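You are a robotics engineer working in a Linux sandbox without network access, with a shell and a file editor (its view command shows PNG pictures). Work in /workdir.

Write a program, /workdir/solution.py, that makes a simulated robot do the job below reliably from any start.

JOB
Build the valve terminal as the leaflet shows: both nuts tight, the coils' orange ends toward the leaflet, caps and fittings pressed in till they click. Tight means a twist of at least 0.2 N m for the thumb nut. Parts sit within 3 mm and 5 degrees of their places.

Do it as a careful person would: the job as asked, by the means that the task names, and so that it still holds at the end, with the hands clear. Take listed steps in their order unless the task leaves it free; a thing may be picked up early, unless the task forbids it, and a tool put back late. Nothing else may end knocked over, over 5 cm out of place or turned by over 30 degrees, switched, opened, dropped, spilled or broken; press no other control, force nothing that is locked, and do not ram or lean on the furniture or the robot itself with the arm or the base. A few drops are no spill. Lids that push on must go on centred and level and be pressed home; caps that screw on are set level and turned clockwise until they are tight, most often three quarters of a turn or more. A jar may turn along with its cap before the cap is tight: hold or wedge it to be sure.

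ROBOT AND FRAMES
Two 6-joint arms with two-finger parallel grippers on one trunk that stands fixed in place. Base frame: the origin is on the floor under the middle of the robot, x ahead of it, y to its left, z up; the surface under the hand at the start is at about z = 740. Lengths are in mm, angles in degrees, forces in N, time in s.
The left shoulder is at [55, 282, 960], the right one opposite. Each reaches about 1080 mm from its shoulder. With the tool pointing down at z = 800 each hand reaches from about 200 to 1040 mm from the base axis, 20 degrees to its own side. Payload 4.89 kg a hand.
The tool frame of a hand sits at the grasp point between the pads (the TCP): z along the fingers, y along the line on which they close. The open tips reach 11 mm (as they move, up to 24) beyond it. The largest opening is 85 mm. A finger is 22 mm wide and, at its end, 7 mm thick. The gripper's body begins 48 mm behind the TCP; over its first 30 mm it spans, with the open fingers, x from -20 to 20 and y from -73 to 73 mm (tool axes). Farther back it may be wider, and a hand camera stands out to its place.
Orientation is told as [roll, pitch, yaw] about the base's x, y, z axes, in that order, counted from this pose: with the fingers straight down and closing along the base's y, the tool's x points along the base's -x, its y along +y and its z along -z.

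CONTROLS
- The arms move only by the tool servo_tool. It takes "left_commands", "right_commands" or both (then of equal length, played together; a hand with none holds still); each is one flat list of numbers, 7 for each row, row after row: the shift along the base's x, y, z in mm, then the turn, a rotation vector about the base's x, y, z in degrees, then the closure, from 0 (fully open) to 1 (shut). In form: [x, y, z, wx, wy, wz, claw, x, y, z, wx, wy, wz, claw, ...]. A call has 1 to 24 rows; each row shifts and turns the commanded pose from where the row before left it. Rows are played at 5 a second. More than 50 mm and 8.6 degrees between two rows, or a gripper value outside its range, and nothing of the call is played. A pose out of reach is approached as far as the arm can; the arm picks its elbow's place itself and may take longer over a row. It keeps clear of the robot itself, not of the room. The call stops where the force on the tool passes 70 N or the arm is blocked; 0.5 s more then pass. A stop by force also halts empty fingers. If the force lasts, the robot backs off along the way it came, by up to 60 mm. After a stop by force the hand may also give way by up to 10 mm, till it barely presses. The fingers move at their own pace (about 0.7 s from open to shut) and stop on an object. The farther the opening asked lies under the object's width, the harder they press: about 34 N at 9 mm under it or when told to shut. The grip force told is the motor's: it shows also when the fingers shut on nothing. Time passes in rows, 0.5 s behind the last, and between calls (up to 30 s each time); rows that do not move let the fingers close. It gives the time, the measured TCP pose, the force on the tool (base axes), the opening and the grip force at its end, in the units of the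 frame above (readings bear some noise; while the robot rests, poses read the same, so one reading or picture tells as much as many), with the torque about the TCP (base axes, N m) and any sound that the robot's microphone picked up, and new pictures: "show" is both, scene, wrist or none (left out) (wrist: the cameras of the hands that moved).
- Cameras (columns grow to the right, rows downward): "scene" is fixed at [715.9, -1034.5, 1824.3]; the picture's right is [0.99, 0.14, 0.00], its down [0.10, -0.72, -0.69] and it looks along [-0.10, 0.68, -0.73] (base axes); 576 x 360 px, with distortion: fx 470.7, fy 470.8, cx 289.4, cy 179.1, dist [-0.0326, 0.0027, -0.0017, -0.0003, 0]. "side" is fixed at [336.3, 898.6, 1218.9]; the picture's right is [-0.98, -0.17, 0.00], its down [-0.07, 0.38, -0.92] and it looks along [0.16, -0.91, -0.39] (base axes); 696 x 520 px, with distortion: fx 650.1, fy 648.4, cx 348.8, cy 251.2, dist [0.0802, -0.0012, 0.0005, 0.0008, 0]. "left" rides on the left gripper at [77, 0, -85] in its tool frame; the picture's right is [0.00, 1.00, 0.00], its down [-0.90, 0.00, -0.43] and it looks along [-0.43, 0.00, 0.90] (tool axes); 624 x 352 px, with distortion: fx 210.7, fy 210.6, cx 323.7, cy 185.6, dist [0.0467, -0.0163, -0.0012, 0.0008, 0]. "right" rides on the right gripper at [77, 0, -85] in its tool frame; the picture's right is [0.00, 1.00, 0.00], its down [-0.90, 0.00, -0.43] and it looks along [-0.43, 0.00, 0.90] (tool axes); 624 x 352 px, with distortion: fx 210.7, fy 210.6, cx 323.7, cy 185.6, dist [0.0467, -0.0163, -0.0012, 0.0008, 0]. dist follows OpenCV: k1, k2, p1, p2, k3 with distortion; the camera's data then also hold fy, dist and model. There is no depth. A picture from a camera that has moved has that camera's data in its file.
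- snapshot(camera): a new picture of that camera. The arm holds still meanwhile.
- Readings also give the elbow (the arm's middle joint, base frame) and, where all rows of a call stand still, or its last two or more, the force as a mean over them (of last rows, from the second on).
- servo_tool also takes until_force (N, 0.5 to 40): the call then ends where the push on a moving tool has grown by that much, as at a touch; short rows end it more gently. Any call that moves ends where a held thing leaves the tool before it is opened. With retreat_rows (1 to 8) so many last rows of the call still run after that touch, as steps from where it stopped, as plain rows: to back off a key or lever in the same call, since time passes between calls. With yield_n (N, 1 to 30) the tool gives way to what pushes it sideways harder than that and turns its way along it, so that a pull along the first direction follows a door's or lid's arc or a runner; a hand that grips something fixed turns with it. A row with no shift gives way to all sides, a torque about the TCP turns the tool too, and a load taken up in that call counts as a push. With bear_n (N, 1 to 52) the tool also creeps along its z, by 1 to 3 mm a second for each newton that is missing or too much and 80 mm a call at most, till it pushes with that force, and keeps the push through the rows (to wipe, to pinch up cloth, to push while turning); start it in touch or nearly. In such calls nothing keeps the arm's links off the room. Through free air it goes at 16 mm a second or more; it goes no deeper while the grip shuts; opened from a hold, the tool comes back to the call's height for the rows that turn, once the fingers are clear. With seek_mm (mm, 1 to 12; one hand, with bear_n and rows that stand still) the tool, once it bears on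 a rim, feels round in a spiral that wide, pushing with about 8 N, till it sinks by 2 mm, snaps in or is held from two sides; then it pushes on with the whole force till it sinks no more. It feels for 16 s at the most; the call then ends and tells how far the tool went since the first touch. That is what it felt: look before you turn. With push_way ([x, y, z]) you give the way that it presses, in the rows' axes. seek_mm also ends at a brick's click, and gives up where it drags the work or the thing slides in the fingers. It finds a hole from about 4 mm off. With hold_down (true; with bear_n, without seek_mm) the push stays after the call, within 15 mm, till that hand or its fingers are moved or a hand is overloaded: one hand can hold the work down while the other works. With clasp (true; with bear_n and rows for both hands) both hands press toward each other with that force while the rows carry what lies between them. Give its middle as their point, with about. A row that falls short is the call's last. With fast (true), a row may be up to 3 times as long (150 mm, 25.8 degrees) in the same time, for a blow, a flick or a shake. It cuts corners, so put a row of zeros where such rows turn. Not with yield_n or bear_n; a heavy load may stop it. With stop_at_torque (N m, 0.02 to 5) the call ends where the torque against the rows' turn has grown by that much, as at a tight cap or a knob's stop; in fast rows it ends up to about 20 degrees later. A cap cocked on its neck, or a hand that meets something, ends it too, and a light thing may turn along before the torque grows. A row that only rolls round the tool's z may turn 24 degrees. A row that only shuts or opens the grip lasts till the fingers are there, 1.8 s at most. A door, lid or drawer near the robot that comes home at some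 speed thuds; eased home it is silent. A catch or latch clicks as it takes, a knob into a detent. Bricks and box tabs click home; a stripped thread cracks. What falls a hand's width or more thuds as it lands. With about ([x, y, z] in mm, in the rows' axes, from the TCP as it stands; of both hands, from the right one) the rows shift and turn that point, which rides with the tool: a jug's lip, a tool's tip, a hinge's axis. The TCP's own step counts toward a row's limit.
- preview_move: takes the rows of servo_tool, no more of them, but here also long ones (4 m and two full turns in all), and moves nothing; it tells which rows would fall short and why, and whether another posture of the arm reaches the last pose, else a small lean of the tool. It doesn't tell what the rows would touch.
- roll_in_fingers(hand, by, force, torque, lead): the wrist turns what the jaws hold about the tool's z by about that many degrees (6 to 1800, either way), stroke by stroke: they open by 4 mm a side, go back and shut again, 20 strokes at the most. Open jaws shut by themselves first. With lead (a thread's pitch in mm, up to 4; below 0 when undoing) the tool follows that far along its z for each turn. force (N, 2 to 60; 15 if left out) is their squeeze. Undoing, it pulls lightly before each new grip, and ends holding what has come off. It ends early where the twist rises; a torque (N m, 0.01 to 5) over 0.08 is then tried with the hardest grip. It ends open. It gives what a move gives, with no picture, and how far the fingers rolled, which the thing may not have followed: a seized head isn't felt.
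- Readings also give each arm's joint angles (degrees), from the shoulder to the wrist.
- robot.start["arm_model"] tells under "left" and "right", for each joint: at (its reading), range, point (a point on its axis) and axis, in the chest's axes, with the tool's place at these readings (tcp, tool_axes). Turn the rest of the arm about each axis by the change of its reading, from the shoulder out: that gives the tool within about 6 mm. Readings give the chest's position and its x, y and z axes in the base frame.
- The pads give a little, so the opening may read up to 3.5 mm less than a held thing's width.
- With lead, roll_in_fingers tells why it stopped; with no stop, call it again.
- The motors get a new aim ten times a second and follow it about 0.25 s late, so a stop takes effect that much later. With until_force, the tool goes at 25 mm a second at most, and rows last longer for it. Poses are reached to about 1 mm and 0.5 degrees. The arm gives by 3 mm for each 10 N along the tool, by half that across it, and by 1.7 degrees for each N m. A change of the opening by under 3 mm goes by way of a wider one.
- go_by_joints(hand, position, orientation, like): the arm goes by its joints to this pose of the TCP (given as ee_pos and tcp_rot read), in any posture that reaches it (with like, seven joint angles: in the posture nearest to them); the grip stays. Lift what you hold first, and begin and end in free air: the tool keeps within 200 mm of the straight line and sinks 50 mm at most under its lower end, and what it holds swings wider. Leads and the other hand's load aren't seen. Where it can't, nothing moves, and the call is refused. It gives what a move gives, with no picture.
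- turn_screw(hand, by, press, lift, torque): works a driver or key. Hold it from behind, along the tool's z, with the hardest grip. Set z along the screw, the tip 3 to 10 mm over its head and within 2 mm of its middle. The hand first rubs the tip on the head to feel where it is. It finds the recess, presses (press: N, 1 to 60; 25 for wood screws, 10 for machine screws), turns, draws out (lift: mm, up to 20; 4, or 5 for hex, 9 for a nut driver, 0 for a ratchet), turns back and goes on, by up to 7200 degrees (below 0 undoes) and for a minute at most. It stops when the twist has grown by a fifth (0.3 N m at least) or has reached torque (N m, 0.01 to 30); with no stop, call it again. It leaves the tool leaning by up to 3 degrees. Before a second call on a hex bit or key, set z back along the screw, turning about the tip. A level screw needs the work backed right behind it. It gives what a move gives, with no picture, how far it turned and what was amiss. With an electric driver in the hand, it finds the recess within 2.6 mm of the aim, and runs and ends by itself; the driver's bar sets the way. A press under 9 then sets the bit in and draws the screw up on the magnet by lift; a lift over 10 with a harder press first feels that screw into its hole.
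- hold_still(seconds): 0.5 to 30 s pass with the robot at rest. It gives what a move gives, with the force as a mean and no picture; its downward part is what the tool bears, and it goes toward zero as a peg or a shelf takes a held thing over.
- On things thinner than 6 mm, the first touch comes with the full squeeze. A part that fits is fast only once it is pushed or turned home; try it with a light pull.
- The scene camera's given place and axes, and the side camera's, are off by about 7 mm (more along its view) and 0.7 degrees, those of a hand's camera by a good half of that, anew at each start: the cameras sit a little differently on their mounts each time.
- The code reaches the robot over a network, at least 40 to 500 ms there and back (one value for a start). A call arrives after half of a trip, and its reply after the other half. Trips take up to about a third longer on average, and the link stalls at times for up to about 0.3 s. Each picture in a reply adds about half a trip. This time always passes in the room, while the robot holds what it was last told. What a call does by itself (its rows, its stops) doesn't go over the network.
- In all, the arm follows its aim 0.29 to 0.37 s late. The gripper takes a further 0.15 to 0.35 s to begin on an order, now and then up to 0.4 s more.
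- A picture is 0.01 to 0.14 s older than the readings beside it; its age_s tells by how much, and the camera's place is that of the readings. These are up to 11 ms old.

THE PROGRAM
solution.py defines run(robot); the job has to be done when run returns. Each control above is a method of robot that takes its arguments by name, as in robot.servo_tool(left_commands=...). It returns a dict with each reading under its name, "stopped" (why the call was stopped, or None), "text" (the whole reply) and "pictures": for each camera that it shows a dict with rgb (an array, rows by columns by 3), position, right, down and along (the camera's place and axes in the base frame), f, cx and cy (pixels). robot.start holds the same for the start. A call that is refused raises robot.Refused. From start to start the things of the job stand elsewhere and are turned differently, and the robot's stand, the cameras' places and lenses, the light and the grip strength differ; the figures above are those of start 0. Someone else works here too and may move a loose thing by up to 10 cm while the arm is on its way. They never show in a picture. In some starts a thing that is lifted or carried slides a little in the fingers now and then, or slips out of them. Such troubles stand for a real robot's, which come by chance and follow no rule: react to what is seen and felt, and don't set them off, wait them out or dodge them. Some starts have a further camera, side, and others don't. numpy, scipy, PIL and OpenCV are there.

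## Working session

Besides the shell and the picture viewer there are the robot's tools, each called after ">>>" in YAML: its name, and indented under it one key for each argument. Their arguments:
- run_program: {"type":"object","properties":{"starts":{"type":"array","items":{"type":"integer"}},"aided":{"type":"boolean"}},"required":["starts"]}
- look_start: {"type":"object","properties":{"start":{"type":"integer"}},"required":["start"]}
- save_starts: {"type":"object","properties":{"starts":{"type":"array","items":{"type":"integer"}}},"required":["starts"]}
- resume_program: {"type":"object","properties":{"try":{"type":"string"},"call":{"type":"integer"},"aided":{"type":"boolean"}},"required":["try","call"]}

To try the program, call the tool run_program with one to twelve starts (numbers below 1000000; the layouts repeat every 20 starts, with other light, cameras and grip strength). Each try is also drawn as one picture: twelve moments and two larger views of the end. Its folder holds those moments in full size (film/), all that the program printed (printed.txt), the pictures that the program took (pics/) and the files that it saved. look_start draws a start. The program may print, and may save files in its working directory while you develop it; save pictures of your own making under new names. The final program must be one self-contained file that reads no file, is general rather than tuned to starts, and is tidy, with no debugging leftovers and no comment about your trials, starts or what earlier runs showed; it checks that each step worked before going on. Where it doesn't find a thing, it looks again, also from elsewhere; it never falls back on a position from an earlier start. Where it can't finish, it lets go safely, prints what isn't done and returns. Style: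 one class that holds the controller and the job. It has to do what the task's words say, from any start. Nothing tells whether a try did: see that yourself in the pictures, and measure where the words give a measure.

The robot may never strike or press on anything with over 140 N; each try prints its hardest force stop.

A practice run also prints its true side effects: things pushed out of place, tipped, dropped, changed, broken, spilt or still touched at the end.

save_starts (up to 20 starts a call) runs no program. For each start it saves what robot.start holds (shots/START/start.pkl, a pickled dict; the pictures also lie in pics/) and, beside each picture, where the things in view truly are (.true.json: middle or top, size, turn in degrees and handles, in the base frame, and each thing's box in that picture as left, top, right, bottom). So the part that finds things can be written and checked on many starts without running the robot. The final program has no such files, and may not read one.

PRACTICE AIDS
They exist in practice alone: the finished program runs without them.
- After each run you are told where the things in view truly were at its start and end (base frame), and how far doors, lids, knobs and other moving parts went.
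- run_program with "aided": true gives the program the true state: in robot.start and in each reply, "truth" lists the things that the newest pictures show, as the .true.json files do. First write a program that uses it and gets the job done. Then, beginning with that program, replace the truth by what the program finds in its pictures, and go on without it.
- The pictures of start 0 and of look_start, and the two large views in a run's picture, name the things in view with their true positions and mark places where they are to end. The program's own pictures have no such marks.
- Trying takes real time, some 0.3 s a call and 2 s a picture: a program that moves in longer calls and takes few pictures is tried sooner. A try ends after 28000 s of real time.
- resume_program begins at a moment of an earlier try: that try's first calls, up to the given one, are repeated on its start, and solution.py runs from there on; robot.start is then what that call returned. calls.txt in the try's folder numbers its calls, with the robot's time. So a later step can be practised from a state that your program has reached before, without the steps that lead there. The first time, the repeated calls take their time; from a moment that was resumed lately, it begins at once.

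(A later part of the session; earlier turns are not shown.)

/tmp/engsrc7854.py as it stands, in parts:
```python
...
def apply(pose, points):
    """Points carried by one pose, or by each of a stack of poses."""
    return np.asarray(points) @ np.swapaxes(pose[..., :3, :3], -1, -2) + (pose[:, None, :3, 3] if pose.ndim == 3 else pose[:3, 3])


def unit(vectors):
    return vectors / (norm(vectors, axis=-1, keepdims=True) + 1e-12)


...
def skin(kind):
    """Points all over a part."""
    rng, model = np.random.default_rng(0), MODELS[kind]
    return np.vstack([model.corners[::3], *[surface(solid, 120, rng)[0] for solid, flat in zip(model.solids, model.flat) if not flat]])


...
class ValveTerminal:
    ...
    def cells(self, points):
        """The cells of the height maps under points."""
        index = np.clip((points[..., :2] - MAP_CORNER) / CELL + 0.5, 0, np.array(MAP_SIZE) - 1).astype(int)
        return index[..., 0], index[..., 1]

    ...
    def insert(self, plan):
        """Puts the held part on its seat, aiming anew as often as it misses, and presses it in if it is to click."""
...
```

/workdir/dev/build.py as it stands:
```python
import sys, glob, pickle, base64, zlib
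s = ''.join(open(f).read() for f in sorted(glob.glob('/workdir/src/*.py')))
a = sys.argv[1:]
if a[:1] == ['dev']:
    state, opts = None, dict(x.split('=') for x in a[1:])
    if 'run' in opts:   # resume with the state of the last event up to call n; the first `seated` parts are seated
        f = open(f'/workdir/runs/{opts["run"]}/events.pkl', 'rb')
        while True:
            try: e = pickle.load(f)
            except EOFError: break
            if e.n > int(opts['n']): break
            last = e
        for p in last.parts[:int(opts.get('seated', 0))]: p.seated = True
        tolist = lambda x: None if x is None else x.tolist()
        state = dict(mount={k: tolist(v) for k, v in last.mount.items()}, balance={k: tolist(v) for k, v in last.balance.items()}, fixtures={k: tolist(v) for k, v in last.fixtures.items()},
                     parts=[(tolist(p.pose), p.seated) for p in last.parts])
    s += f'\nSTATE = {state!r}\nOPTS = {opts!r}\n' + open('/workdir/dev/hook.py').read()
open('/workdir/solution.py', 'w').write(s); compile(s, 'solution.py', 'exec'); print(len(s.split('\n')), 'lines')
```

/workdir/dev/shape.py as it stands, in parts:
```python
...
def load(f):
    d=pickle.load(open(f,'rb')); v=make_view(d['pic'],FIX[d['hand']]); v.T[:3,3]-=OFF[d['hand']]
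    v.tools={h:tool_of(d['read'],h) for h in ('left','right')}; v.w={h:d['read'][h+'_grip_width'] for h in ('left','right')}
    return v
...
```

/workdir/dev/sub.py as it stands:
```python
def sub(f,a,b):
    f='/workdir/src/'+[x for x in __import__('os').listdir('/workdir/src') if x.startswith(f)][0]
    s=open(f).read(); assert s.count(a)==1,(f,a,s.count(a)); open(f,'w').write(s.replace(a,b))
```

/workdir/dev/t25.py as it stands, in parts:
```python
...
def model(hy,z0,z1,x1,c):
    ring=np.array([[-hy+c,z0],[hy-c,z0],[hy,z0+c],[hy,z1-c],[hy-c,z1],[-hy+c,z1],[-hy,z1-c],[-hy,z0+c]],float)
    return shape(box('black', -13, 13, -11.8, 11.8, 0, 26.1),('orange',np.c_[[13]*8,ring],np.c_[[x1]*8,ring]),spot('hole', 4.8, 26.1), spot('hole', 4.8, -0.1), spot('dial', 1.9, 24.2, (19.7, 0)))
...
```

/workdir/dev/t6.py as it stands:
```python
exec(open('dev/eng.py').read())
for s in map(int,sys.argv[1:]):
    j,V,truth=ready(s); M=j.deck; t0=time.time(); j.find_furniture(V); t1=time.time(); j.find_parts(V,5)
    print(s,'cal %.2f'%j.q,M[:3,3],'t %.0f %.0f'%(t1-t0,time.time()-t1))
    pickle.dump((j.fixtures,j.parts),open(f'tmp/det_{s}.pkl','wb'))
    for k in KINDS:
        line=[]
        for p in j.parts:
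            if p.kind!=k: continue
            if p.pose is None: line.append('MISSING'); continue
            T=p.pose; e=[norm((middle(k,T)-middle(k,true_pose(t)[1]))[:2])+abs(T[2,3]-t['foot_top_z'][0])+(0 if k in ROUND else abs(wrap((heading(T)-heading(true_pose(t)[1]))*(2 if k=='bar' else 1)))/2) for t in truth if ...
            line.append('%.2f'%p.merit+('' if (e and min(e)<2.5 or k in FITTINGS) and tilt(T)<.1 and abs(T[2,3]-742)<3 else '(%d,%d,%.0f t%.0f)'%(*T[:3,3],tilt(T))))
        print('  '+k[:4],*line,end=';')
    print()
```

View /workdir/tmp/a.png

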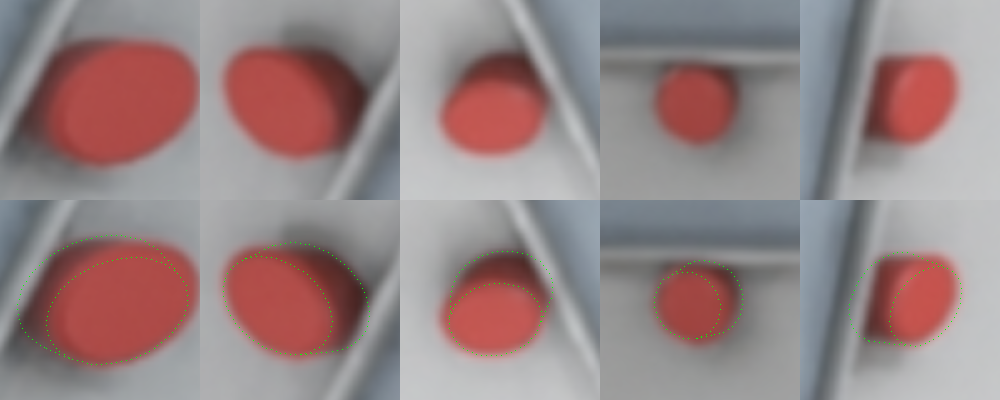

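```bash
cd /workdir; export OMP_NUM_THREADS=1 OPENBLAS_NUM_THREADS=1; python3 - <<'E'
import sys,glob,json; sys.path.insert(0,'dev')
from sub import sub
sub('e_', """                even = floors and abs(ground[self.cells(apply(trial, skin(kind)))] - self.table - floor).max() < 1
""", """                core = apply(trial, skin(kind) - 3 * unit(skin(kind) - model.middles[0]))
                even = floors and abs(ground[self.cells(core)] - self.table - floor).max() < 1
""")
for s in range(20):
    seen=set()
    for f in glob.glob(f'shots/{s}/**/*.true.json',recursive=True):
        d=json.load(open(f)); d=d if isinstance(d,list) else d.get('things',d)
        for t in d:
            if isinstance(t,dict) and t.get('tilt',0)>1: seen.add((t['name'],t['tilt'],*t['centre']))
    if seen: print(s,seen)
E
(python3 dev/t6.py 2 9 > tmp/o1 2>&1 & python3 dev/t6.py 17 19 > tmp/o2 2>&1; wait); cat tmp/o1 tmp/o2
```

```text
1 {('exhaust silencer', 71, 708.0, -264.0, 751.0)}
2 {('solenoid coil', 11, 624.0, -365.0, 755.0)}
12 {('exhaust silencer', 92, 525.0, -245.0, 748.0)}
17 {('thumb nut', 4, 732.0, -84.0, 752.0)}
18 {('thumb nut', 13, 713.0, 238.0, 749.0)}
19 {('thumb nut', 21, 797.0, -303.0, 749.0)}
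2 cal 0.81 [ 647.95 -160.12  763.67] t 6 52
  blue 0.66 0.52;  whit 0.70 0.61;  bar 0.78;  nut 0.77 0.62;  coil 0.83 0.73 0.68(628,-369,741 t11) 0.65;  cap 0.74 0.74 0.71 0.66;  sile 0.77 0.75;  gaug 0.55;  gree 0.67;
9 cal 0.84 [ 647.77 -159.81  763.63] t 4 42
  blue 0.71 0.66;  whit 0.74 0.65;  bar 0.82;  nut 0.71 0.65;  coil 0.79 0.68 0.67 0.61;  cap 0.73 0.71 0.67 0.62;  sile 0.71 0.62;  gaug 0.63;  gree 0.62;
17 cal 0.76 [ 597.8  -110.14  763.81] t 5 53
  blue 0.70 0.67;  whit 0.74 0.64;  bar 0.80;  nut 0.72 0.59;  coil 0.78 0.72 0.63 0.60;  cap 0.67 0.67 0.63 0.62;  sile 0.62 0.59;  gaug 0.57;  gree 0.38;
19 cal 0.84 [ 597.7  -110.22  763.85] t 4 41
  blue 0.71 0.69;  whit 0.75 0.65;  bar 0.81;  nut 0.74 0.67(796,-300,743 t23);  coil 0.77 0.77 0.74 0.72;  cap 0.87 0.86 0.77 0.75;  sile 0.79 0.63(616,-300,743 t71);  gaug 0.65;  gree 0.66;
```

```bash
cd /workdir; rm -rf src_v6; cp -r src src_v6; python3 dev/build.py dev limit=6000
```

```text
1763 lines
```

>>> run_program:
  starts: [111,119,117,118,102,101,112,109,113,105,108,115]

```text
start 111: the program ran to its end; ended at 1497 s after 445 calls; force stops 0; side effects: none; picture: runs/023_start111/film.png
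truly, at the start (base frame, mm): blue solenoid valve middle [711.0, 448.0, 772.0], turned -92.0 degrees; solenoid coil middle [664.0, -296.0, 757.0], turned 100.0 degrees; white solenoid valve middle [661.0, 320.0, 776.0], turned 94.0 degrees; solenoid coil middle [486.0, -71.0, 753.0], turned -25.0 degrees; white solenoid valve middle [859.0, 375.0, 772.0], turned 85.0 degrees; solenoid coil middle [730.0, -180.0, 753.0], turned 101.0 degrees; blue solenoid valve middle [784.0, 249.0, 776.0], turned -90.0 degrees; solenoid coil middle [482.0, -293.0, 753.0], turned 81.0 degrees; clamp bar middle [739.0, -10.0, 745.0], turned -90.0 degrees; red coil cap middle [957.0, 280.0, 747.0], turned -82.0 degrees; red coil cap middle [471.0, 2.0, 747.0], turned -13.0 degrees; red coil cap middle [931.0, 325.0, 747.0], turned -69.0 degrees; red coil cap middle [708.0, 49.0, 747.0], turned 88.0 degrees; thumb nut middle [864.0, -32.0, 752.0], turned -177.0 degrees; thumb nut middle [831.0, 146.0, 751.0], turned 131.0 degrees; exhaust silencer middle [891.0, -311.0, 765.0], turned -4.0 degrees
truly, at the end (base frame, mm): blue solenoid valve middle [642.0, 65.0, 796.0], turned -90.0 degrees; solenoid coil middle [680.0, 15.0, 805.0], turned -89.0 degrees; white solenoid valve middle [642.0, 15.0, 796.0], turned -90.0 degrees; solenoid coil middle [680.0, 65.0, 805.0], turned -90.0 degrees; white solenoid valve middle [642.0, -35.0, 796.0], turned -90.0 degrees; solenoid coil middle [680.0, -85.0, 805.0], turned -90.0 degrees; blue solenoid valve middle [642.0, -85.0, 796.0], turned -90.0 degrees; solenoid coil middle [681.0, -35.0, 805.0], turned -90.0 degrees; clamp bar middle [636.0, -10.0, 797.0], turned -90.0 degrees; red coil cap middle [674.0, -35.0, 825.0], turned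 -49.0 degrees; red coil cap middle [674.0, 65.0, 825.0], turned -18.0 degrees; red coil cap middle [674.0, 15.0, 825.0], turned -146.0 degrees; red coil cap middle [674.0, -85.0, 825.0], turned 126.0 degrees; thumb nut middle [636.0, -126.0, 810.0], turned 111.0 degrees; thumb nut middle [635.0, 106.0, 810.0], turned 93.0 degrees; exhaust silencer middle [672.0, 146.0, 775.0], turned 32.0 degrees
The valve terminal is built.

start 119: the program ran to its end; ended at 1311 s after 425 calls; force stops 0; side effects: none; picture: runs/023_start119/film.png
truly, at the start (base frame, mm): blue solenoid valve middle [662.0, 331.0, 772.0], turned 88.0 degrees; solenoid coil middle [453.0, -209.0, 753.0], turned 66.0 degrees; white solenoid valve middle [629.0, 159.0, 776.0], turned -91.0 degrees; solenoid coil middle [429.0, -456.0, 753.0], turned 30.0 degrees; white solenoid valve middle [656.0, 229.0, 776.0], turned -70.0 degrees; solenoid coil middle [677.0, -428.0, 757.0], turned -104.0 degrees; blue solenoid valve middle [806.0, 324.0, 772.0], turned 54.0 degrees; solenoid coil middle [493.0, -398.0, 753.0], turned -103.0 degrees; clamp bar middle [676.0, -119.0, 745.0], turned -88.0 degrees; red coil cap middle [493.0, 54.0, 747.0], turned 22.0 degrees; red coil cap middle [650.0, -303.0, 747.0], turned 123.0 degrees; red coil cap middle [457.0, -106.0, 747.0], turned -51.0 degrees; red coil cap middle [773.0, -44.0, 751.0], turned -156.0 degrees; thumb nut middle [797.0, -303.0, 749.0], turned 120.0 degrees; thumb nut middle [779.0, -183.0, 751.0], turned -152.0 degrees; exhaust silencer middle [867.0, -401.0, 765.0], turned -40.0 degrees
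truly, at the end (base frame, mm): blue solenoid valve middle [592.0, -185.0, 796.0], turned -90.0 degrees; solenoid coil middle [631.0, -134.0, 805.0], turned -90.0 degrees; white solenoid valve middle [592.0, -85.0, 796.0], turned -90.0 degrees; solenoid coil middle [630.0, -185.0, 805.0], turned -90.0 degrees; white solenoid valve middle [592.0, -135.0, 796.0], turned -90.0 degrees; solenoid coil middle [630.0, -86.0, 805.0], turned -90.0 degrees; blue solenoid valve middle [592.0, -35.0, 796.0], turned -91.0 degrees; solenoid coil middle [630.0, -36.0, 805.0], turned -90.0 degrees; clamp bar middle [585.0, -110.0, 797.0], turned -90.0 degrees; red coil cap middle [624.0, -85.0, 825.0], turned 61.0 degrees; red coil cap middle [624.0, -185.0, 825.0], turned -161.0 degrees; red coil cap middle [624.0, -35.0, 825.0], turned -49.0 degrees; red coil cap middle [624.0, -135.0, 825.0], turned -152.0 degrees; thumb nut middle [586.0, -226.0, 810.0], turned 45.0 degrees; thumb nut middle [585.0, 6.0, 810.0], turned -156.0 degrees; exhaust silencer middle [622.0, 46.0, 775.0], turned -5.0 degrees
The valve terminal is built.

start 117: the program ran to its end; ended at 2519 s after 744 calls; force stops 0; side effects: none; picture: runs/023_start117/film.png
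truly, at the start (base frame, mm): blue solenoid valve middle [728.0, 321.0, 772.0], turned 110.0 degrees; solenoid coil middle [408.0, -378.0, 753.0], turned -17.0 degrees; white solenoid valve middle [458.0, -11.0, 772.0], turned -121.0 degrees; solenoid coil middle [500.0, -254.0, 753.0], turned -18.0 degrees; white solenoid valve middle [589.0, 191.0, 776.0], turned -46.0 degrees; solenoid coil middle [664.0, -473.0, 757.0], turned -91.0 degrees; blue solenoid valve middle [706.0, 150.0, 776.0], turned -94.0 degrees; solenoid coil middle [487.0, -92.0, 753.0], turned -11.0 degrees; clamp bar middle [675.0, -89.0, 745.0], turned -87.0 degrees; red coil cap middle [511.0, 307.0, 747.0], turned -142.0 degrees; red coil cap middle [834.0, 138.0, 747.0], turned -156.0 degrees; red coil cap middle [537.0, 4.0, 747.0], turned 150.0 degrees; red coil cap middle [688.0, -268.0, 747.0], turned 153.0 degrees; thumb nut middle [732.0, -84.0, 752.0], turned 166.0 degrees; thumb nut middle [788.0, -308.0, 747.0], turned 93.0 degrees; exhaust silencer middle [929.0, -381.0, 765.0], turned -170.0 degrees
truly, at the end (base frame, mm): blue solenoid valve middle [592.0, -185.0, 796.0], turned -90.0 degrees; solenoid coil middle [631.0, -185.0, 805.0], turned -89.0 degrees; white solenoid valve middle [592.0, -85.0, 796.0], turned -90.0 degrees; solenoid coil middle [631.0, -36.0, 805.0], turned -90.0 degrees; white solenoid valve middle [592.0, -135.0, 796.0], turned -90.0 degrees; solenoid coil middle [630.0, -136.0, 805.0], turned -90.0 degrees; blue solenoid valve middle [592.0, -35.0, 796.0], turned -90.0 degrees; solenoid coil middle [630.0, -85.0, 805.0], turned -90.0 degrees; clamp bar middle [586.0, -111.0, 797.0], turned -90.0 degrees; red coil cap middle [624.0, -85.0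, 825.0], turned -139.0 degrees; red coil cap middle [624.0, -135.0, 825.0], turned 117.0 degrees; red coil cap middle [624.0, -185.0, 825.0], turned 169.0 degrees; red coil cap middle [624.0, -35.0, 825.0], turned -176.0 degrees; thumb nut middle [586.0, -226.0, 810.0], turned 120.0 degrees; thumb nut middle [586.0, 6.0, 810.0], turned 174.0 degrees; exhaust silencer middle [574.0, 46.0, 775.0], turned 96.0 degrees
Trouble: the blue valve slipped out of the fingers.
Trouble: the silencer slipped out of the fingers.
Trouble: the silencer slipped out of the fingers.
Trouble: the silencer slipped out of the fingers.
The valve terminal is built.

start 118: the program ran to its end; ended at 1480 s after 502 calls; force stops 0; side effects: none; picture: runs/023_start118/film.png
truly, at the start (base frame, mm): blue solenoid valve middle [391.0, 338.0, 772.0], turned -150.0 degrees; solenoid coil middle [412.0, 61.0, 753.0], turned -19.0 degrees; white solenoid valve middle [582.0, 312.0, 776.0], turned -90.0 degrees; solenoid coil middle [638.0, -114.0, 753.0], turned 98.0 degrees; white solenoid valve middle [794.0, 475.0, 772.0], turned -93.0 degrees; solenoid coil middle [374.0, -244.0, 753.0], turned -175.0 degrees; blue solenoid valve middle [604.0, 373.0, 776.0], turned -112.0 degrees; solenoid coil middle [373.0, -170.0, 753.0], turned 36.0 degrees; clamp bar middle [631.0, 61.0, 745.0], turned -96.0 degrees; red coil cap middle [438.0, 141.0, 747.0], turned -152.0 degrees; red coil cap middle [490.0, 47.0, 747.0], turned -20.0 degrees; red coil cap middle [393.0, 141.0, 747.0], turned -95.0 degrees; red coil cap middle [718.0, 139.0, 751.0], turned -111.0 degrees; thumb nut middle [713.0, 238.0, 749.0], turned 71.0 degrees; thumb nut middle [615.0, -372.0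, 747.0], turned 175.0 degrees; exhaust silencer middle [434.0, -134.0, 765.0], turned -148.0 degrees
truly, at the end (base frame, mm): blue solenoid valve middle [542.0, -35.0, 796.0], turned -91.0 degrees; solenoid coil middle [580.0, 65.0, 805.0], turned -89.0 degrees; white solenoid valve middle [541.0, 65.0, 796.0], turned -90.0 degrees; solenoid coil middle [580.0, -35.0, 805.0], turned -90.0 degrees; white solenoid valve middle [542.0, 15.0, 796.0], turned -90.0 degrees; solenoid coil middle [580.0, 116.0, 805.0], turned -89.0 degrees; blue solenoid valve middle [541.0, 115.0, 796.0], turned -90.0 degrees; solenoid coil middle [580.0, 16.0, 805.0], turned -90.0 degrees; clamp bar middle [535.0, 41.0, 797.0], turned -90.0 degrees; red coil cap middle [573.0, 116.0, 825.0], turned -152.0 degrees; red coil cap middle [574.0, -36.0, 825.0], turned -54.0 degrees; red coil cap middle [573.0, 66.0, 825.0], turned -100.0 degrees; red coil cap middle [574.0, 15.0, 825.0], turned -127.0 degrees; thumb nut middle [536.0, -76.0, 810.0], turned 110.0 degrees; thumb nut middle [536.0, 156.0, 810.0], turned -76.0 degrees; exhaust silencer middle [572.0, 196.0, 775.0], turned -85.0 degrees
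The valve terminal is built.

start 102: the program ran to its end; ended at 1442 s after 467 calls; force stops 0; side effects: none; picture: runs/023_start102/film.png
truly, at the start (base frame, mm): blue solenoid valve middle [689.0, 324.0, 772.0], turned 83.0 degrees; solenoid coil middle [624.0, -365.0, 755.0], turned 24.0 degrees; white solenoid valve middle [717.0, 32.0, 772.0], turned -126.0 degrees; solenoid coil middle [518.0, -507.0, 753.0], turned 54.0 degrees; white solenoid valve middle [798.0, 178.0, 776.0], turned -90.0 degrees; solenoid coil middle [421.0, -317.0, 753.0], turned 79.0 degrees; blue solenoid valve middle [689.0, 110.0, 776.0], turned -88.0 degrees; solenoid coil middle [538.0, -605.0, 753.0], turned -82.0 degrees; clamp bar middle [712.0, -194.0, 745.0], turned 90.0 degrees; red coil cap middle [927.0, 99.0, 747.0], turned -132.0 degrees; red coil cap middle [846.0, -23.0, 751.0], turned -73.0 degrees; red coil cap middle [547.0, -58.0, 747.0], turned 96.0 degrees; red coil cap middle [554.0, -322.0, 747.0], turned -135.0 degrees; thumb nut middle [956.0, -441.0, 747.0], turned -157.0 degrees; thumb nut middle [839.0, -189.0, 751.0], turned -93.0 degrees; exhaust silencer middle [697.0, -357.0, 765.0], turned -38.0 degrees
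truly, at the end (base frame, mm): blue solenoid valve middle [642.0, -235.0, 796.0], turned -90.0 degrees; solenoid coil middle [680.0, -185.0, 805.0], turned -90.0 degrees; white solenoid valve middle [642.0, -185.0, 796.0], turned -90.0 degrees; solenoid coil middle [680.0, -135.0, 805.0], turned -90.0 degrees; white solenoid valve middle [642.0, -135.0, 796.0], turned -90.0 degrees; solenoid coil middle [680.0, -235.0, 805.0], turned -90.0 degrees; blue solenoid valve middle [642.0, -85.0, 796.0], turned -90.0 degrees; solenoid coil middle [680.0, -84.0, 805.0], turned -90.0 degrees; clamp bar middle [636.0, -160.0, 797.0], turned 90.0 degrees; red coil cap middle [674.0, -236.0, 825.0], turned -147.0 degrees; red coil cap middle [674.0, -186.0, 825.0], turned -14.0 degrees; red coil cap middle [674.0, -135.0, 825.0], turned -4.0 degrees; red coil cap middle [674.0, -85.0, 825.0], turned -69.0 degrees; thumb nut middle [635.0, -276.0, 810.0], turned 167.0 degrees; thumb nut middle [636.0, -44.0, 810.0], turned -81.0 degrees; exhaust silencer middle [624.0, -4.0, 775.0], turned 65.0 degrees
The valve terminal is built.

start 101: the program ran to its end; ended at 1267 s after 418 calls; force stops 0; side effects: none; picture: runs/023_start101/film.png
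truly, at the start (base frame, mm): blue solenoid valve middle [707.0, 420.0, 772.0], turned 33.0 degrees; solenoid coil middle [446.0, -253.0, 753.0], turned 0.0 degrees; white solenoid valve middle [628.0, 242.0, 776.0], turned -61.0 degrees; solenoid coil middle [564.0, -391.0, 757.0], turned 66.0 degrees; white solenoid valve middle [490.0, 389.0, 772.0], turned 100.0 degrees; solenoid coil middle [629.0, -464.0, 753.0], turned -51.0 degrees; blue solenoid valve middle [840.0, 279.0, 772.0], turned -174.0 degrees; solenoid coil middle [846.0, -341.0, 753.0], turned -4.0 degrees; clamp bar middle [640.0, -64.0, 745.0], turned -88.0 degrees; red coil cap middle [391.0, -28.0, 747.0], turned 90.0 degrees; red coil cap middle [655.0, 105.0, 747.0], turned -3.0 degrees; red coil cap middle [458.0, -117.0, 747.0], turned -152.0 degrees; red coil cap middle [794.0, -304.0, 747.0], turned -94.0 degrees; thumb nut middle [734.0, -55.0, 751.0], turned 126.0 degrees; thumb nut middle [456.0, 38.0, 747.0], turned 138.0 degrees; exhaust silencer middle [708.0, -264.0, 751.0], turned 126.0 degrees
truly, at the end (base frame, mm): blue solenoid valve middle [542.0, -135.0, 796.0], turned -90.0 degrees; solenoid coil middle [580.0, -34.0, 805.0], turned -90.0 degrees; white solenoid valve middle [542.0, -35.0, 796.0], turned -90.0 degrees; solenoid coil middle [580.0, -135.0, 805.0], turned -90.0 degrees; white solenoid valve middle [542.0, -85.0, 796.0], turned -90.0 degrees; solenoid coil middle [580.0, 15.0, 805.0], turned -90.0 degrees; blue solenoid valve middle [542.0, 15.0, 796.0], turned -90.0 degrees; solenoid coil middle [580.0, -85.0, 805.0], turned -90.0 degrees; clamp bar middle [535.0, -61.0, 797.0], turned -90.0 degrees; red coil cap middle [574.0, 15.0, 825.0],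 turned 87.0 degrees; red coil cap middle [574.0, -135.0, 825.0], turned 5.0 degrees; red coil cap middle [574.0, -35.0, 825.0], turned -133.0 degrees; red coil cap middle [574.0, -85.0, 825.0], turned -75.0 degrees; thumb nut middle [535.0, -176.0, 810.0], turned 112.0 degrees; thumb nut middle [535.0, 56.0, 810.0], turned 114.0 degrees; exhaust silencer middle [524.0, 96.0, 775.0], turned -29.0 degrees
The valve terminal is built.

start 112: the program ran to its end; ended at 2113 s after 626 calls; force stops 0; side effects: none; picture: runs/023_start112/film.png
truly, at the start (base frame, mm): blue solenoid valve middle [544.0, 382.0, 772.0], turned -81.0 degrees; solenoid coil middle [408.0, -214.0, 753.0], turned 91.0 degrees; white solenoid valve middle [708.0, 222.0, 776.0], turned -98.0 degrees; solenoid coil middle [527.0, -36.0, 753.0], turned -99.0 degrees; white solenoid valve middle [905.0, 329.0, 772.0], turned -159.0 degrees; solenoid coil middle [908.0, -357.0, 753.0], turned 90.0 degrees; blue solenoid valve middle [643.0, 384.0, 772.0], turned 149.0 degrees; solenoid coil middle [492.0, -295.0, 753.0], turned 21.0 degrees; clamp bar middle [686.0, -93.0, 745.0], turned -88.0 degrees; red coil cap middle [742.0, -78.0, 751.0], turned 28.0 degrees; red coil cap middle [776.0, -163.0, 751.0], turned -78.0 degrees; red coil cap middle [502.0, 138.0, 747.0], turned -18.0 degrees; red coil cap middle [841.0, -310.0, 747.0], turned -178.0 degrees; thumb nut middle [661.0, 94.0, 747.0], turned -32.0 degrees; thumb nut middle [523.0, -124.0, 747.0], turned 107.0 degrees; exhaust silencer middle [525.0, -244.0, 748.0], turned 69.0 degrees
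truly, at the end (base frame, mm): blue solenoid valve middle [592.0, 16.0, 796.0], turned -90.0 degrees; solenoid coil middle [631.0, -86.0, 805.0], turned -90.0 degrees; white solenoid valve middle [592.0, -35.0, 796.0], turned -90.0 degrees; solenoid coil middle [630.0, 16.0, 805.0], turned -88.0 degrees; white solenoid valve middle [592.0, -85.0, 796.0], turned -90.0 degrees; solenoid coil middle [630.0, -134.0, 805.0], turned -89.0 degrees; blue solenoid valve middle [592.0, -134.0, 796.0], turned -90.0 degrees; solenoid coil middle [630.0, -35.0, 805.0], turned -90.0 degrees; clamp bar middle [586.0, -59.0, 797.0], turned -90.0 degrees; red coil cap middle [624.0, -85.0, 825.0], turned 43.0 degrees; red coil cap middle [624.0, -35.0, 825.0], turned -25.0 degrees; red coil cap middle [624.0, 16.0, 825.0], turned -26.0 degrees; red coil cap middle [624.0, -134.0, 825.0], turned -129.0 degrees; thumb nut middle [586.0, -176.0, 810.0], turned -44.0 degrees; thumb nut middle [585.0, 56.0, 810.0], turned 83.0 degrees; exhaust silencer middle [574.0, 96.0, 775.0], turned -16.0 degrees
Trouble: the bar is not under the fingers.
Trouble: the nut could not be taken.
Trouble: the silencer slipped out of the fingers.
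The valve terminal is built.

start 109: the program ran to its end; ended at 1516 s after 454 calls; force stops 0; side effects: none; picture: runs/023_start109/film.png
truly, at the start (base frame, mm): blue solenoid valve middle [976.0, 106.0, 772.0], turned -178.0 degrees; solenoid coil middle [568.0, -580.0, 753.0], turned 49.0 degrees; white solenoid valve middle [686.0, 167.0, 776.0], turned 141.0 degrees; solenoid coil middle [496.0, -133.0, 753.0], turned 177.0 degrees; white solenoid valve middle [734.0, 315.0, 772.0], turned -76.0 degrees; solenoid coil middle [677.0, -474.0, 757.0], turned 79.0 degrees; blue solenoid valve middle [832.0, 138.0, 776.0], turned -22.0 degrees; solenoid coil middle [733.0, -478.0, 757.0], turned -73.0 degrees; clamp bar middle [739.0, -117.0, 745.0], turned 93.0 degrees; red coil cap middle [561.0, -22.0, 747.0], turned -158.0 degrees; red coil cap middle [793.0, -100.0, 751.0], turned 21.0 degrees; red coil cap middle [557.0, -69.0, 747.0], turned 54.0 degrees; red coil cap middle [551.0, -150.0, 747.0], turned -131.0 degrees; thumb nut middle [933.0, -478.0, 747.0], turned -96.0 degrees; thumb nut middle [955.0, -583.0, 747.0], turned -180.0 degrees; exhaust silencer middle [761.0, -573.0, 765.0], turned -130.0 degrees
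truly, at the end (base frame, mm): blue solenoid valve middle [642.0, -235.0, 796.0], turned -90.0 degrees; solenoid coil middle [680.0, -235.0, 805.0], turned -90.0 degrees; white solenoid valve middle [642.0, -185.0, 796.0], turned -91.0 degrees; solenoid coil middle [680.0, -135.0, 805.0], turned -90.0 degrees; white solenoid valve middle [642.0, -135.0, 796.0], turned -91.0 degrees; solenoid coil middle [681.0, -186.0, 805.0], turned -90.0 degrees; blue solenoid valve middle [642.0, -85.0, 796.0], turned -90.0 degrees; solenoid coil middle [680.0, -86.0, 805.0], turned -90.0 degrees; clamp bar middle [635.0, -160.0, 797.0], turned 90.0 degrees; red coil cap middle [674.0, -136.0, 825.0], turned -140.0 degrees; red coil cap middle [674.0, -235.0, 825.0], turned 16.0 degrees; red coil cap middle [674.0, -186.0, 825.0], turned 113.0 degrees; red coil cap middle [674.0, -85.0, 825.0], turned -37.0 degrees; thumb nut middle [636.0, -44.0, 810.0], turned -42.0 degrees; thumb nut middle [636.0, -276.0, 810.0], turned 165.0 degrees; exhaust silencer middle [672.0, -4.0, 775.0], turned -80.0 degrees
The valve terminal is built.

start 113: the program ran to its end; ended at 1481 s after 514 calls; force stops 0; side effects: none; picture: runs/023_start113/film.png
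truly, at the start (base frame, mm): blue solenoid valve middle [692.0, 239.0, 776.0], turned -42.0 degrees; solenoid coil middle [543.0, -144.0, 753.0], turned 108.0 degrees; white solenoid valve middle [791.0, 388.0, 772.0], turned 3.0 degrees; solenoid coil middle [692.0, -467.0, 753.0], turned 78.0 degrees; white solenoid valve middle [964.0, 231.0, 772.0], turned 63.0 degrees; solenoid coil middle [482.0, -283.0, 753.0], turned -99.0 degrees; blue solenoid valve middle [623.0, 399.0, 772.0], turned -18.0 degrees; solenoid coil middle [554.0, -69.0, 753.0], turned 155.0 degrees; clamp bar middle [738.0, -65.0, 745.0], turned -89.0 degrees; red coil cap middle [895.0, 172.0, 747.0], turned -6.0 degrees; red coil cap middle [723.0, 138.0, 747.0], turned -12.0 degrees; red coil cap middle [729.0, -234.0, 747.0], turned -30.0 degrees; red coil cap middle [829.0, 68.0, 751.0], turned 26.0 degrees; thumb nut middle [495.0, -36.0, 747.0], turned 98.0 degrees; thumb nut middle [928.0, -355.0, 747.0], turned -133.0 degrees; exhaust silencer middle [707.0, -139.0, 765.0], turned -169.0 degrees
truly, at the end (base frame, mm): blue solenoid valve middle [642.0, -135.0, 796.0], turned -90.0 degrees; solenoid coil middle [680.0, -86.0, 805.0], turned -91.0 degrees; white solenoid valve middle [642.0, -35.0, 796.0], turned -90.0 degrees; solenoid coil middle [680.0, -134.0, 805.0], turned -90.0 degrees; white solenoid valve middle [642.0, -85.0, 796.0], turned -90.0 degrees; solenoid coil middle [681.0, 15.0, 805.0], turned -90.0 degrees; blue solenoid valve middle [642.0, 15.0, 796.0], turned -90.0 degrees; solenoid coil middle [680.0, -35.0, 805.0], turned -91.0 degrees; clamp bar middle [635.0, -61.0, 797.0], turned -90.0 degrees; red coil cap middle [674.0, -135.0, 825.0],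 turned -7.0 degrees; red coil cap middle [674.0, -85.0, 825.0], turned 0.0 degrees; red coil cap middle [674.0, 15.0, 825.0], turned 74.0 degrees; red coil cap middle [674.0, -35.0, 825.0], turned 10.0 degrees; thumb nut middle [635.0, 56.0, 810.0], turned 72.0 degrees; thumb nut middle [636.0, -176.0, 810.0], turned -142.0 degrees; exhaust silencer middle [624.0, 96.0, 775.0], turned -94.0 degrees
Trouble: the blue valve slipped out of the fingers.
The valve terminal is built.

start 105: the program ran to its end; ended at 1296 s after 432 calls; force stops 0; side effects: none; picture: runs/023_start105/film.png
truly, at the start (base frame, mm): blue solenoid valve middle [861.0, 383.0, 772.0], turned 155.0 degrees; solenoid coil middle [666.0, -460.0, 753.0], turned -58.0 degrees; white solenoid valve middle [682.0, 212.0, 776.0], turned -90.0 degrees; solenoid coil middle [748.0, -306.0, 757.0], turned 123.0 degrees; white solenoid valve middle [674.0, 394.0, 772.0], turned 25.0 degrees; solenoid coil middle [546.0, -428.0, 753.0], turned 158.0 degrees; blue solenoid valve middle [503.0, 49.0, 772.0], turned 25.0 degrees; solenoid coil middle [935.0, -302.0, 753.0], turned 131.0 degrees; clamp bar middle [739.0, -60.0, 745.0], turned -90.0 degrees; red coil cap middle [707.0, 13.0, 747.0], turned -164.0 degrees; red coil cap middle [814.0, 10.0, 751.0], turned 165.0 degrees; red coil cap middle [531.0, -92.0, 747.0], turned -130.0 degrees; red coil cap middle [808.0, -194.0, 751.0], turned -99.0 degrees; thumb nut middle [819.0, 89.0, 751.0], turned 71.0 degrees; thumb nut middle [716.0, -229.0, 747.0], turned 162.0 degrees; exhaust silencer middle [585.0, -201.0, 765.0], turned 51.0 degrees
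truly, at the end (base frame, mm): blue solenoid valve middle [642.0, -135.0, 796.0], turned -90.0 degrees; solenoid coil middle [680.0, 15.0, 805.0], turned -91.0 degrees; white solenoid valve middle [642.0, -35.0, 796.0], turned -90.0 degrees; solenoid coil middle [680.0, -85.0, 805.0], turned -91.0 degrees; white solenoid valve middle [642.0, -85.0, 796.0], turned -90.0 degrees; solenoid coil middle [681.0, -35.0, 805.0], turned -90.0 degrees; blue solenoid valve middle [642.0, 15.0, 796.0], turned -90.0 degrees; solenoid coil middle [680.0, -135.0, 805.0], turned -90.0 degrees; clamp bar middle [636.0, -60.0, 797.0], turned -90.0 degrees; red coil cap middle [674.0, -135.0, 825.0], turned -124.0 degrees; red coil cap middle [674.0, -85.0, 825.0], turned 108.0 degrees; red coil cap middle [674.0, 15.0, 825.0], turned -72.0 degrees; red coil cap middle [674.0, -36.0, 825.0], turned -87.0 degrees; thumb nut middle [636.0, -176.0, 810.0], turned 22.0 degrees; thumb nut middle [635.0, 56.0, 810.0], turned 169.0 degrees; exhaust silencer middle [672.0, 96.0, 775.0], turned 77.0 degrees
The valve terminal is built.

start 108: the program ran to its end; ended at 1408 s after 477 calls; force stops 0; side effects: none; picture: runs/023_start108/film.png
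truly, at the start (base frame, mm): blue solenoid valve middle [593.0, 201.0, 776.0], turned -89.0 degrees; solenoid coil middle [651.0, -437.0, 757.0], turned 97.0 degrees; white solenoid valve middle [668.0, 138.0, 776.0], turned -76.0 degrees; solenoid coil middle [377.0, -249.0, 753.0], turned -173.0 degrees; white solenoid valve middle [504.0, 220.0, 772.0], turned 1.0 degrees; solenoid coil middle [854.0, -358.0, 753.0], turned -128.0 degrees; blue solenoid valve middle [689.0, 339.0, 772.0], turned 86.0 degrees; solenoid coil middle [597.0, -516.0, 753.0], turned 135.0 degrees; clamp bar middle [688.0, -94.0, 745.0], turned -90.0 degrees; red coil cap middle [792.0, 14.0, 751.0], turned -45.0 degrees; red coil cap middle [793.0, -97.0, 751.0], turned 75.0 degrees; red coil cap middle [499.0, -8.0, 747.0], turned 154.0 degrees; red coil cap middle [407.0, -169.0, 747.0], turned -22.0 degrees; thumb nut middle [520.0, -200.0, 747.0], turned -131.0 degrees; thumb nut middle [474.0, -133.0, 747.0], turned 47.0 degrees; exhaust silencer middle [654.0, -274.0, 765.0], turned 109.0 degrees
truly, at the end (base frame, mm): blue solenoid valve middle [592.0, -35.0, 796.0], turned -90.0 degrees; solenoid coil middle [631.0, -184.0, 805.0], turned -90.0 degrees; white solenoid valve middle [592.0, -85.0, 796.0], turned -90.0 degrees; solenoid coil middle [630.0, -36.0, 805.0], turned -90.0 degrees; white solenoid valve middle [592.0, -135.0, 796.0], turned -90.0 degrees; solenoid coil middle [631.0, -135.0, 805.0], turned -89.0 degrees; blue solenoid valve middle [593.0, -184.0, 796.0], turned -90.0 degrees; solenoid coil middle [630.0, -85.0, 805.0], turned -90.0 degrees; clamp bar middle [586.0, -110.0, 797.0], turned -90.0 degrees; red coil cap middle [625.0, -184.0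, 825.0], turned 10.0 degrees; red coil cap middle [624.0, -135.0, 825.0], turned 86.0 degrees; red coil cap middle [624.0, -85.0, 825.0], turned 141.0 degrees; red coil cap middle [624.0, -35.0, 825.0], turned 11.0 degrees; thumb nut middle [586.0, -226.0, 810.0], turned -172.0 degrees; thumb nut middle [585.0, 6.0, 810.0], turned 41.0 degrees; exhaust silencer middle [574.0, 46.0, 775.0], turned -160.0 degrees
The valve terminal is built.

start 115: the program ran to its end; ended at 1427 s after 478 calls; force stops 0; side effects: none; picture: runs/023_start115/film.png
truly, at the start (base frame, mm): blue solenoid valve middle [608.0, 128.0, 776.0], turned 178.0 degrees; solenoid coil middle [570.0, -408.0, 757.0], turned 97.0 degrees; white solenoid valve middle [449.0, -49.0, 772.0], turned -81.0 degrees; solenoid coil middle [506.0, -367.0, 753.0], turned -37.0 degrees; white solenoid valve middle [707.0, 108.0, 776.0], turned 20.0 degrees; solenoid coil middle [440.0, -520.0, 753.0], turned 10.0 degrees; blue solenoid valve middle [532.0, 282.0, 772.0], turned -97.0 degrees; solenoid coil middle [607.0, -568.0, 753.0], turned -113.0 degrees; clamp bar middle [632.0, -189.0, 745.0], turned -92.0 degrees; red coil cap middle [640.0, -3.0, 747.0], turned -8.0 degrees; red coil cap middle [712.0, -266.0, 751.0], turned 111.0 degrees; red coil cap middle [730.0, -303.0, 751.0], turned 14.0 degrees; red coil cap middle [475.0, -98.0, 747.0], turned 117.0 degrees; thumb nut middle [667.0, -356.0, 747.0], turned -102.0 degrees; thumb nut middle [362.0, -152.0, 747.0], turned -9.0 degrees; exhaust silencer middle [819.0, -509.0, 765.0], turned 60.0 degrees
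truly, at the end (base frame, mm): blue solenoid valve middle [542.0, -235.0, 796.0], turned -90.0 degrees; solenoid coil middle [580.0, -234.0, 805.0], turned -90.0 degrees; white solenoid valve middle [543.0, -135.0, 796.0], turned -90.0 degrees; solenoid coil middle [581.0, -135.0, 805.0], turned -90.0 degrees; white solenoid valve middle [542.0, -185.0, 796.0], turned -90.0 degrees; solenoid coil middle [580.0, -185.0, 805.0], turned -90.0 degrees; blue solenoid valve middle [542.0, -85.0, 796.0], turned -90.0 degrees; solenoid coil middle [580.0, -85.0, 805.0], turned -90.0 degrees; clamp bar middle [535.0, -159.0, 797.0], turned -90.0 degrees; red coil cap middle [574.0, -85.0, 825.0], turned -13.0 degrees; red coil cap middle [574.0, -185.0, 825.0], turned 119.0 degrees; red coil cap middle [575.0, -135.0, 825.0], turned 50.0 degrees; red coil cap middle [574.0, -235.0, 825.0], turned 115.0 degrees; thumb nut middle [536.0, -276.0, 810.0], turned -139.0 degrees; thumb nut middle [536.0, -44.0, 810.0], turned -21.0 degrees; exhaust silencer middle [524.0, -4.0, 775.0], turned -175.0 degrees
The valve terminal is built.
```

```bash
cd /workdir
for d in runs/023_*; do echo "$(basename $d) snaps $(grep -E '^    #' $d/log.txt | grep -c 'snap') twists $(grep -E '^\[.*twist' $d/log.txt | awk '{print $NF}' | tr '\n' ' ') pushed: $(grep -E '^\[.* pushed' $d/log.txt | cut -d' ' -f3- | tr '\n' ';') other sounds: $(grep -o "heard: [a-z, ]*" $d/log.txt | grep -v snap | sort | uniq -c | tr '\n' ' ')"; done
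cat > dev/ends.py <<'E'
# end views of all tries of a run: last audit pictures -> tmp/a.png
import sys,glob,cv2,numpy as np,os
ds=sorted(glob.glob(f'/workdir/runs/{sys.argv[1]}_*'))[int(sys.argv[2]):int(sys.argv[3])]
rows=[]
for d in ds:
    f=sorted([x for x in glob.glob(d+'/pics/*.png') if 'left' in x or 'right' in x],key=lambda x:int(os.path.basename(x).split('_')[0]))
    ims=[cv2.imread(x)[20:300,110:540] for x in (f[-6],f[-4],f[-2])]
    im=np.hstack(ims); cv2.putText(im,os.path.basename(d),(4,18),0,.6,(0,0,255),2); rows.append(im)
cv2.imwrite('/workdir/tmp/a.png',np.vstack(rows))
E
python3 dev/ends.py 023 0 6; ls runs/023_start101/pics | tail -4
```

```text
023_start101 snaps 8 twists 0.07 0.42 0.05 0.18 0.32  pushed: pushed silencer 0.4 ; other sounds: 
023_start102 snaps 8 twists 0.05 0.29 0.08 0.16 0.32  pushed: pushed silencer 0.3 ; other sounds: 
023_start105 snaps 8 twists 0.05 0.13 0.32 0.08 0.28  pushed: pushed cap -0.8 ;pushed silencer 0.4 ;pushed silencer 0.6 ; other sounds: 
023_start108 snaps 8 twists 0.08 0.09 0.32 0.04 0.06 0.27  pushed: pushed silencer 0.5 ; other sounds: 
023_start109 snaps 8 twists 0.05 0.35 0.05 0.11 0.26  pushed: pushed cap -1.0 ;pushed silencer 0.5 ;pushed green fitting 0.6 ; other sounds: 
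023_start111 snaps 8 twists 0.07 0.13 0.32 0.07 0.25  pushed: pushed cap -1.3 ;pushed green fitting 0.1 ; other sounds: 
023_start112 snaps 8 twists 0.06 0.14 0.32 0.04 0.08 0.32  pushed: pushed bar -0.2 ;pushed coil -0.4 ; other sounds: 
023_start113 snaps 8 twists 0.06 0.14 0.32 0.06 0.36  pushed: pushed cap -0.6 ; other sounds: 
023_start115 snaps 8 twists 0.07 0.23 0.26 0.08 0.27  pushed: pushed silencer 0.5 ; other sounds: 
023_start117 snaps 9 twists 0.04 0.19 0.32 0.06 0.05 0.32  pushed: pushed blue valve -0.4 ;pushed coil -0.7 ; other sounds:       1 heard: pop       1 heard: thud 
023_start118 snaps 8 twists 0.07 0.3 0.04 0.38  pushed: pushed silencer 0.5 ;pushed green fitting 0.6 ; other sounds: 
023_start119 snaps 8 twists 0.05 0.13 0.32 0.08 0.06 0.32  pushed: pushed silencer 0.6 ; other sounds: 
459_right.json
459_right.png
460_right.json
460_right.png
```

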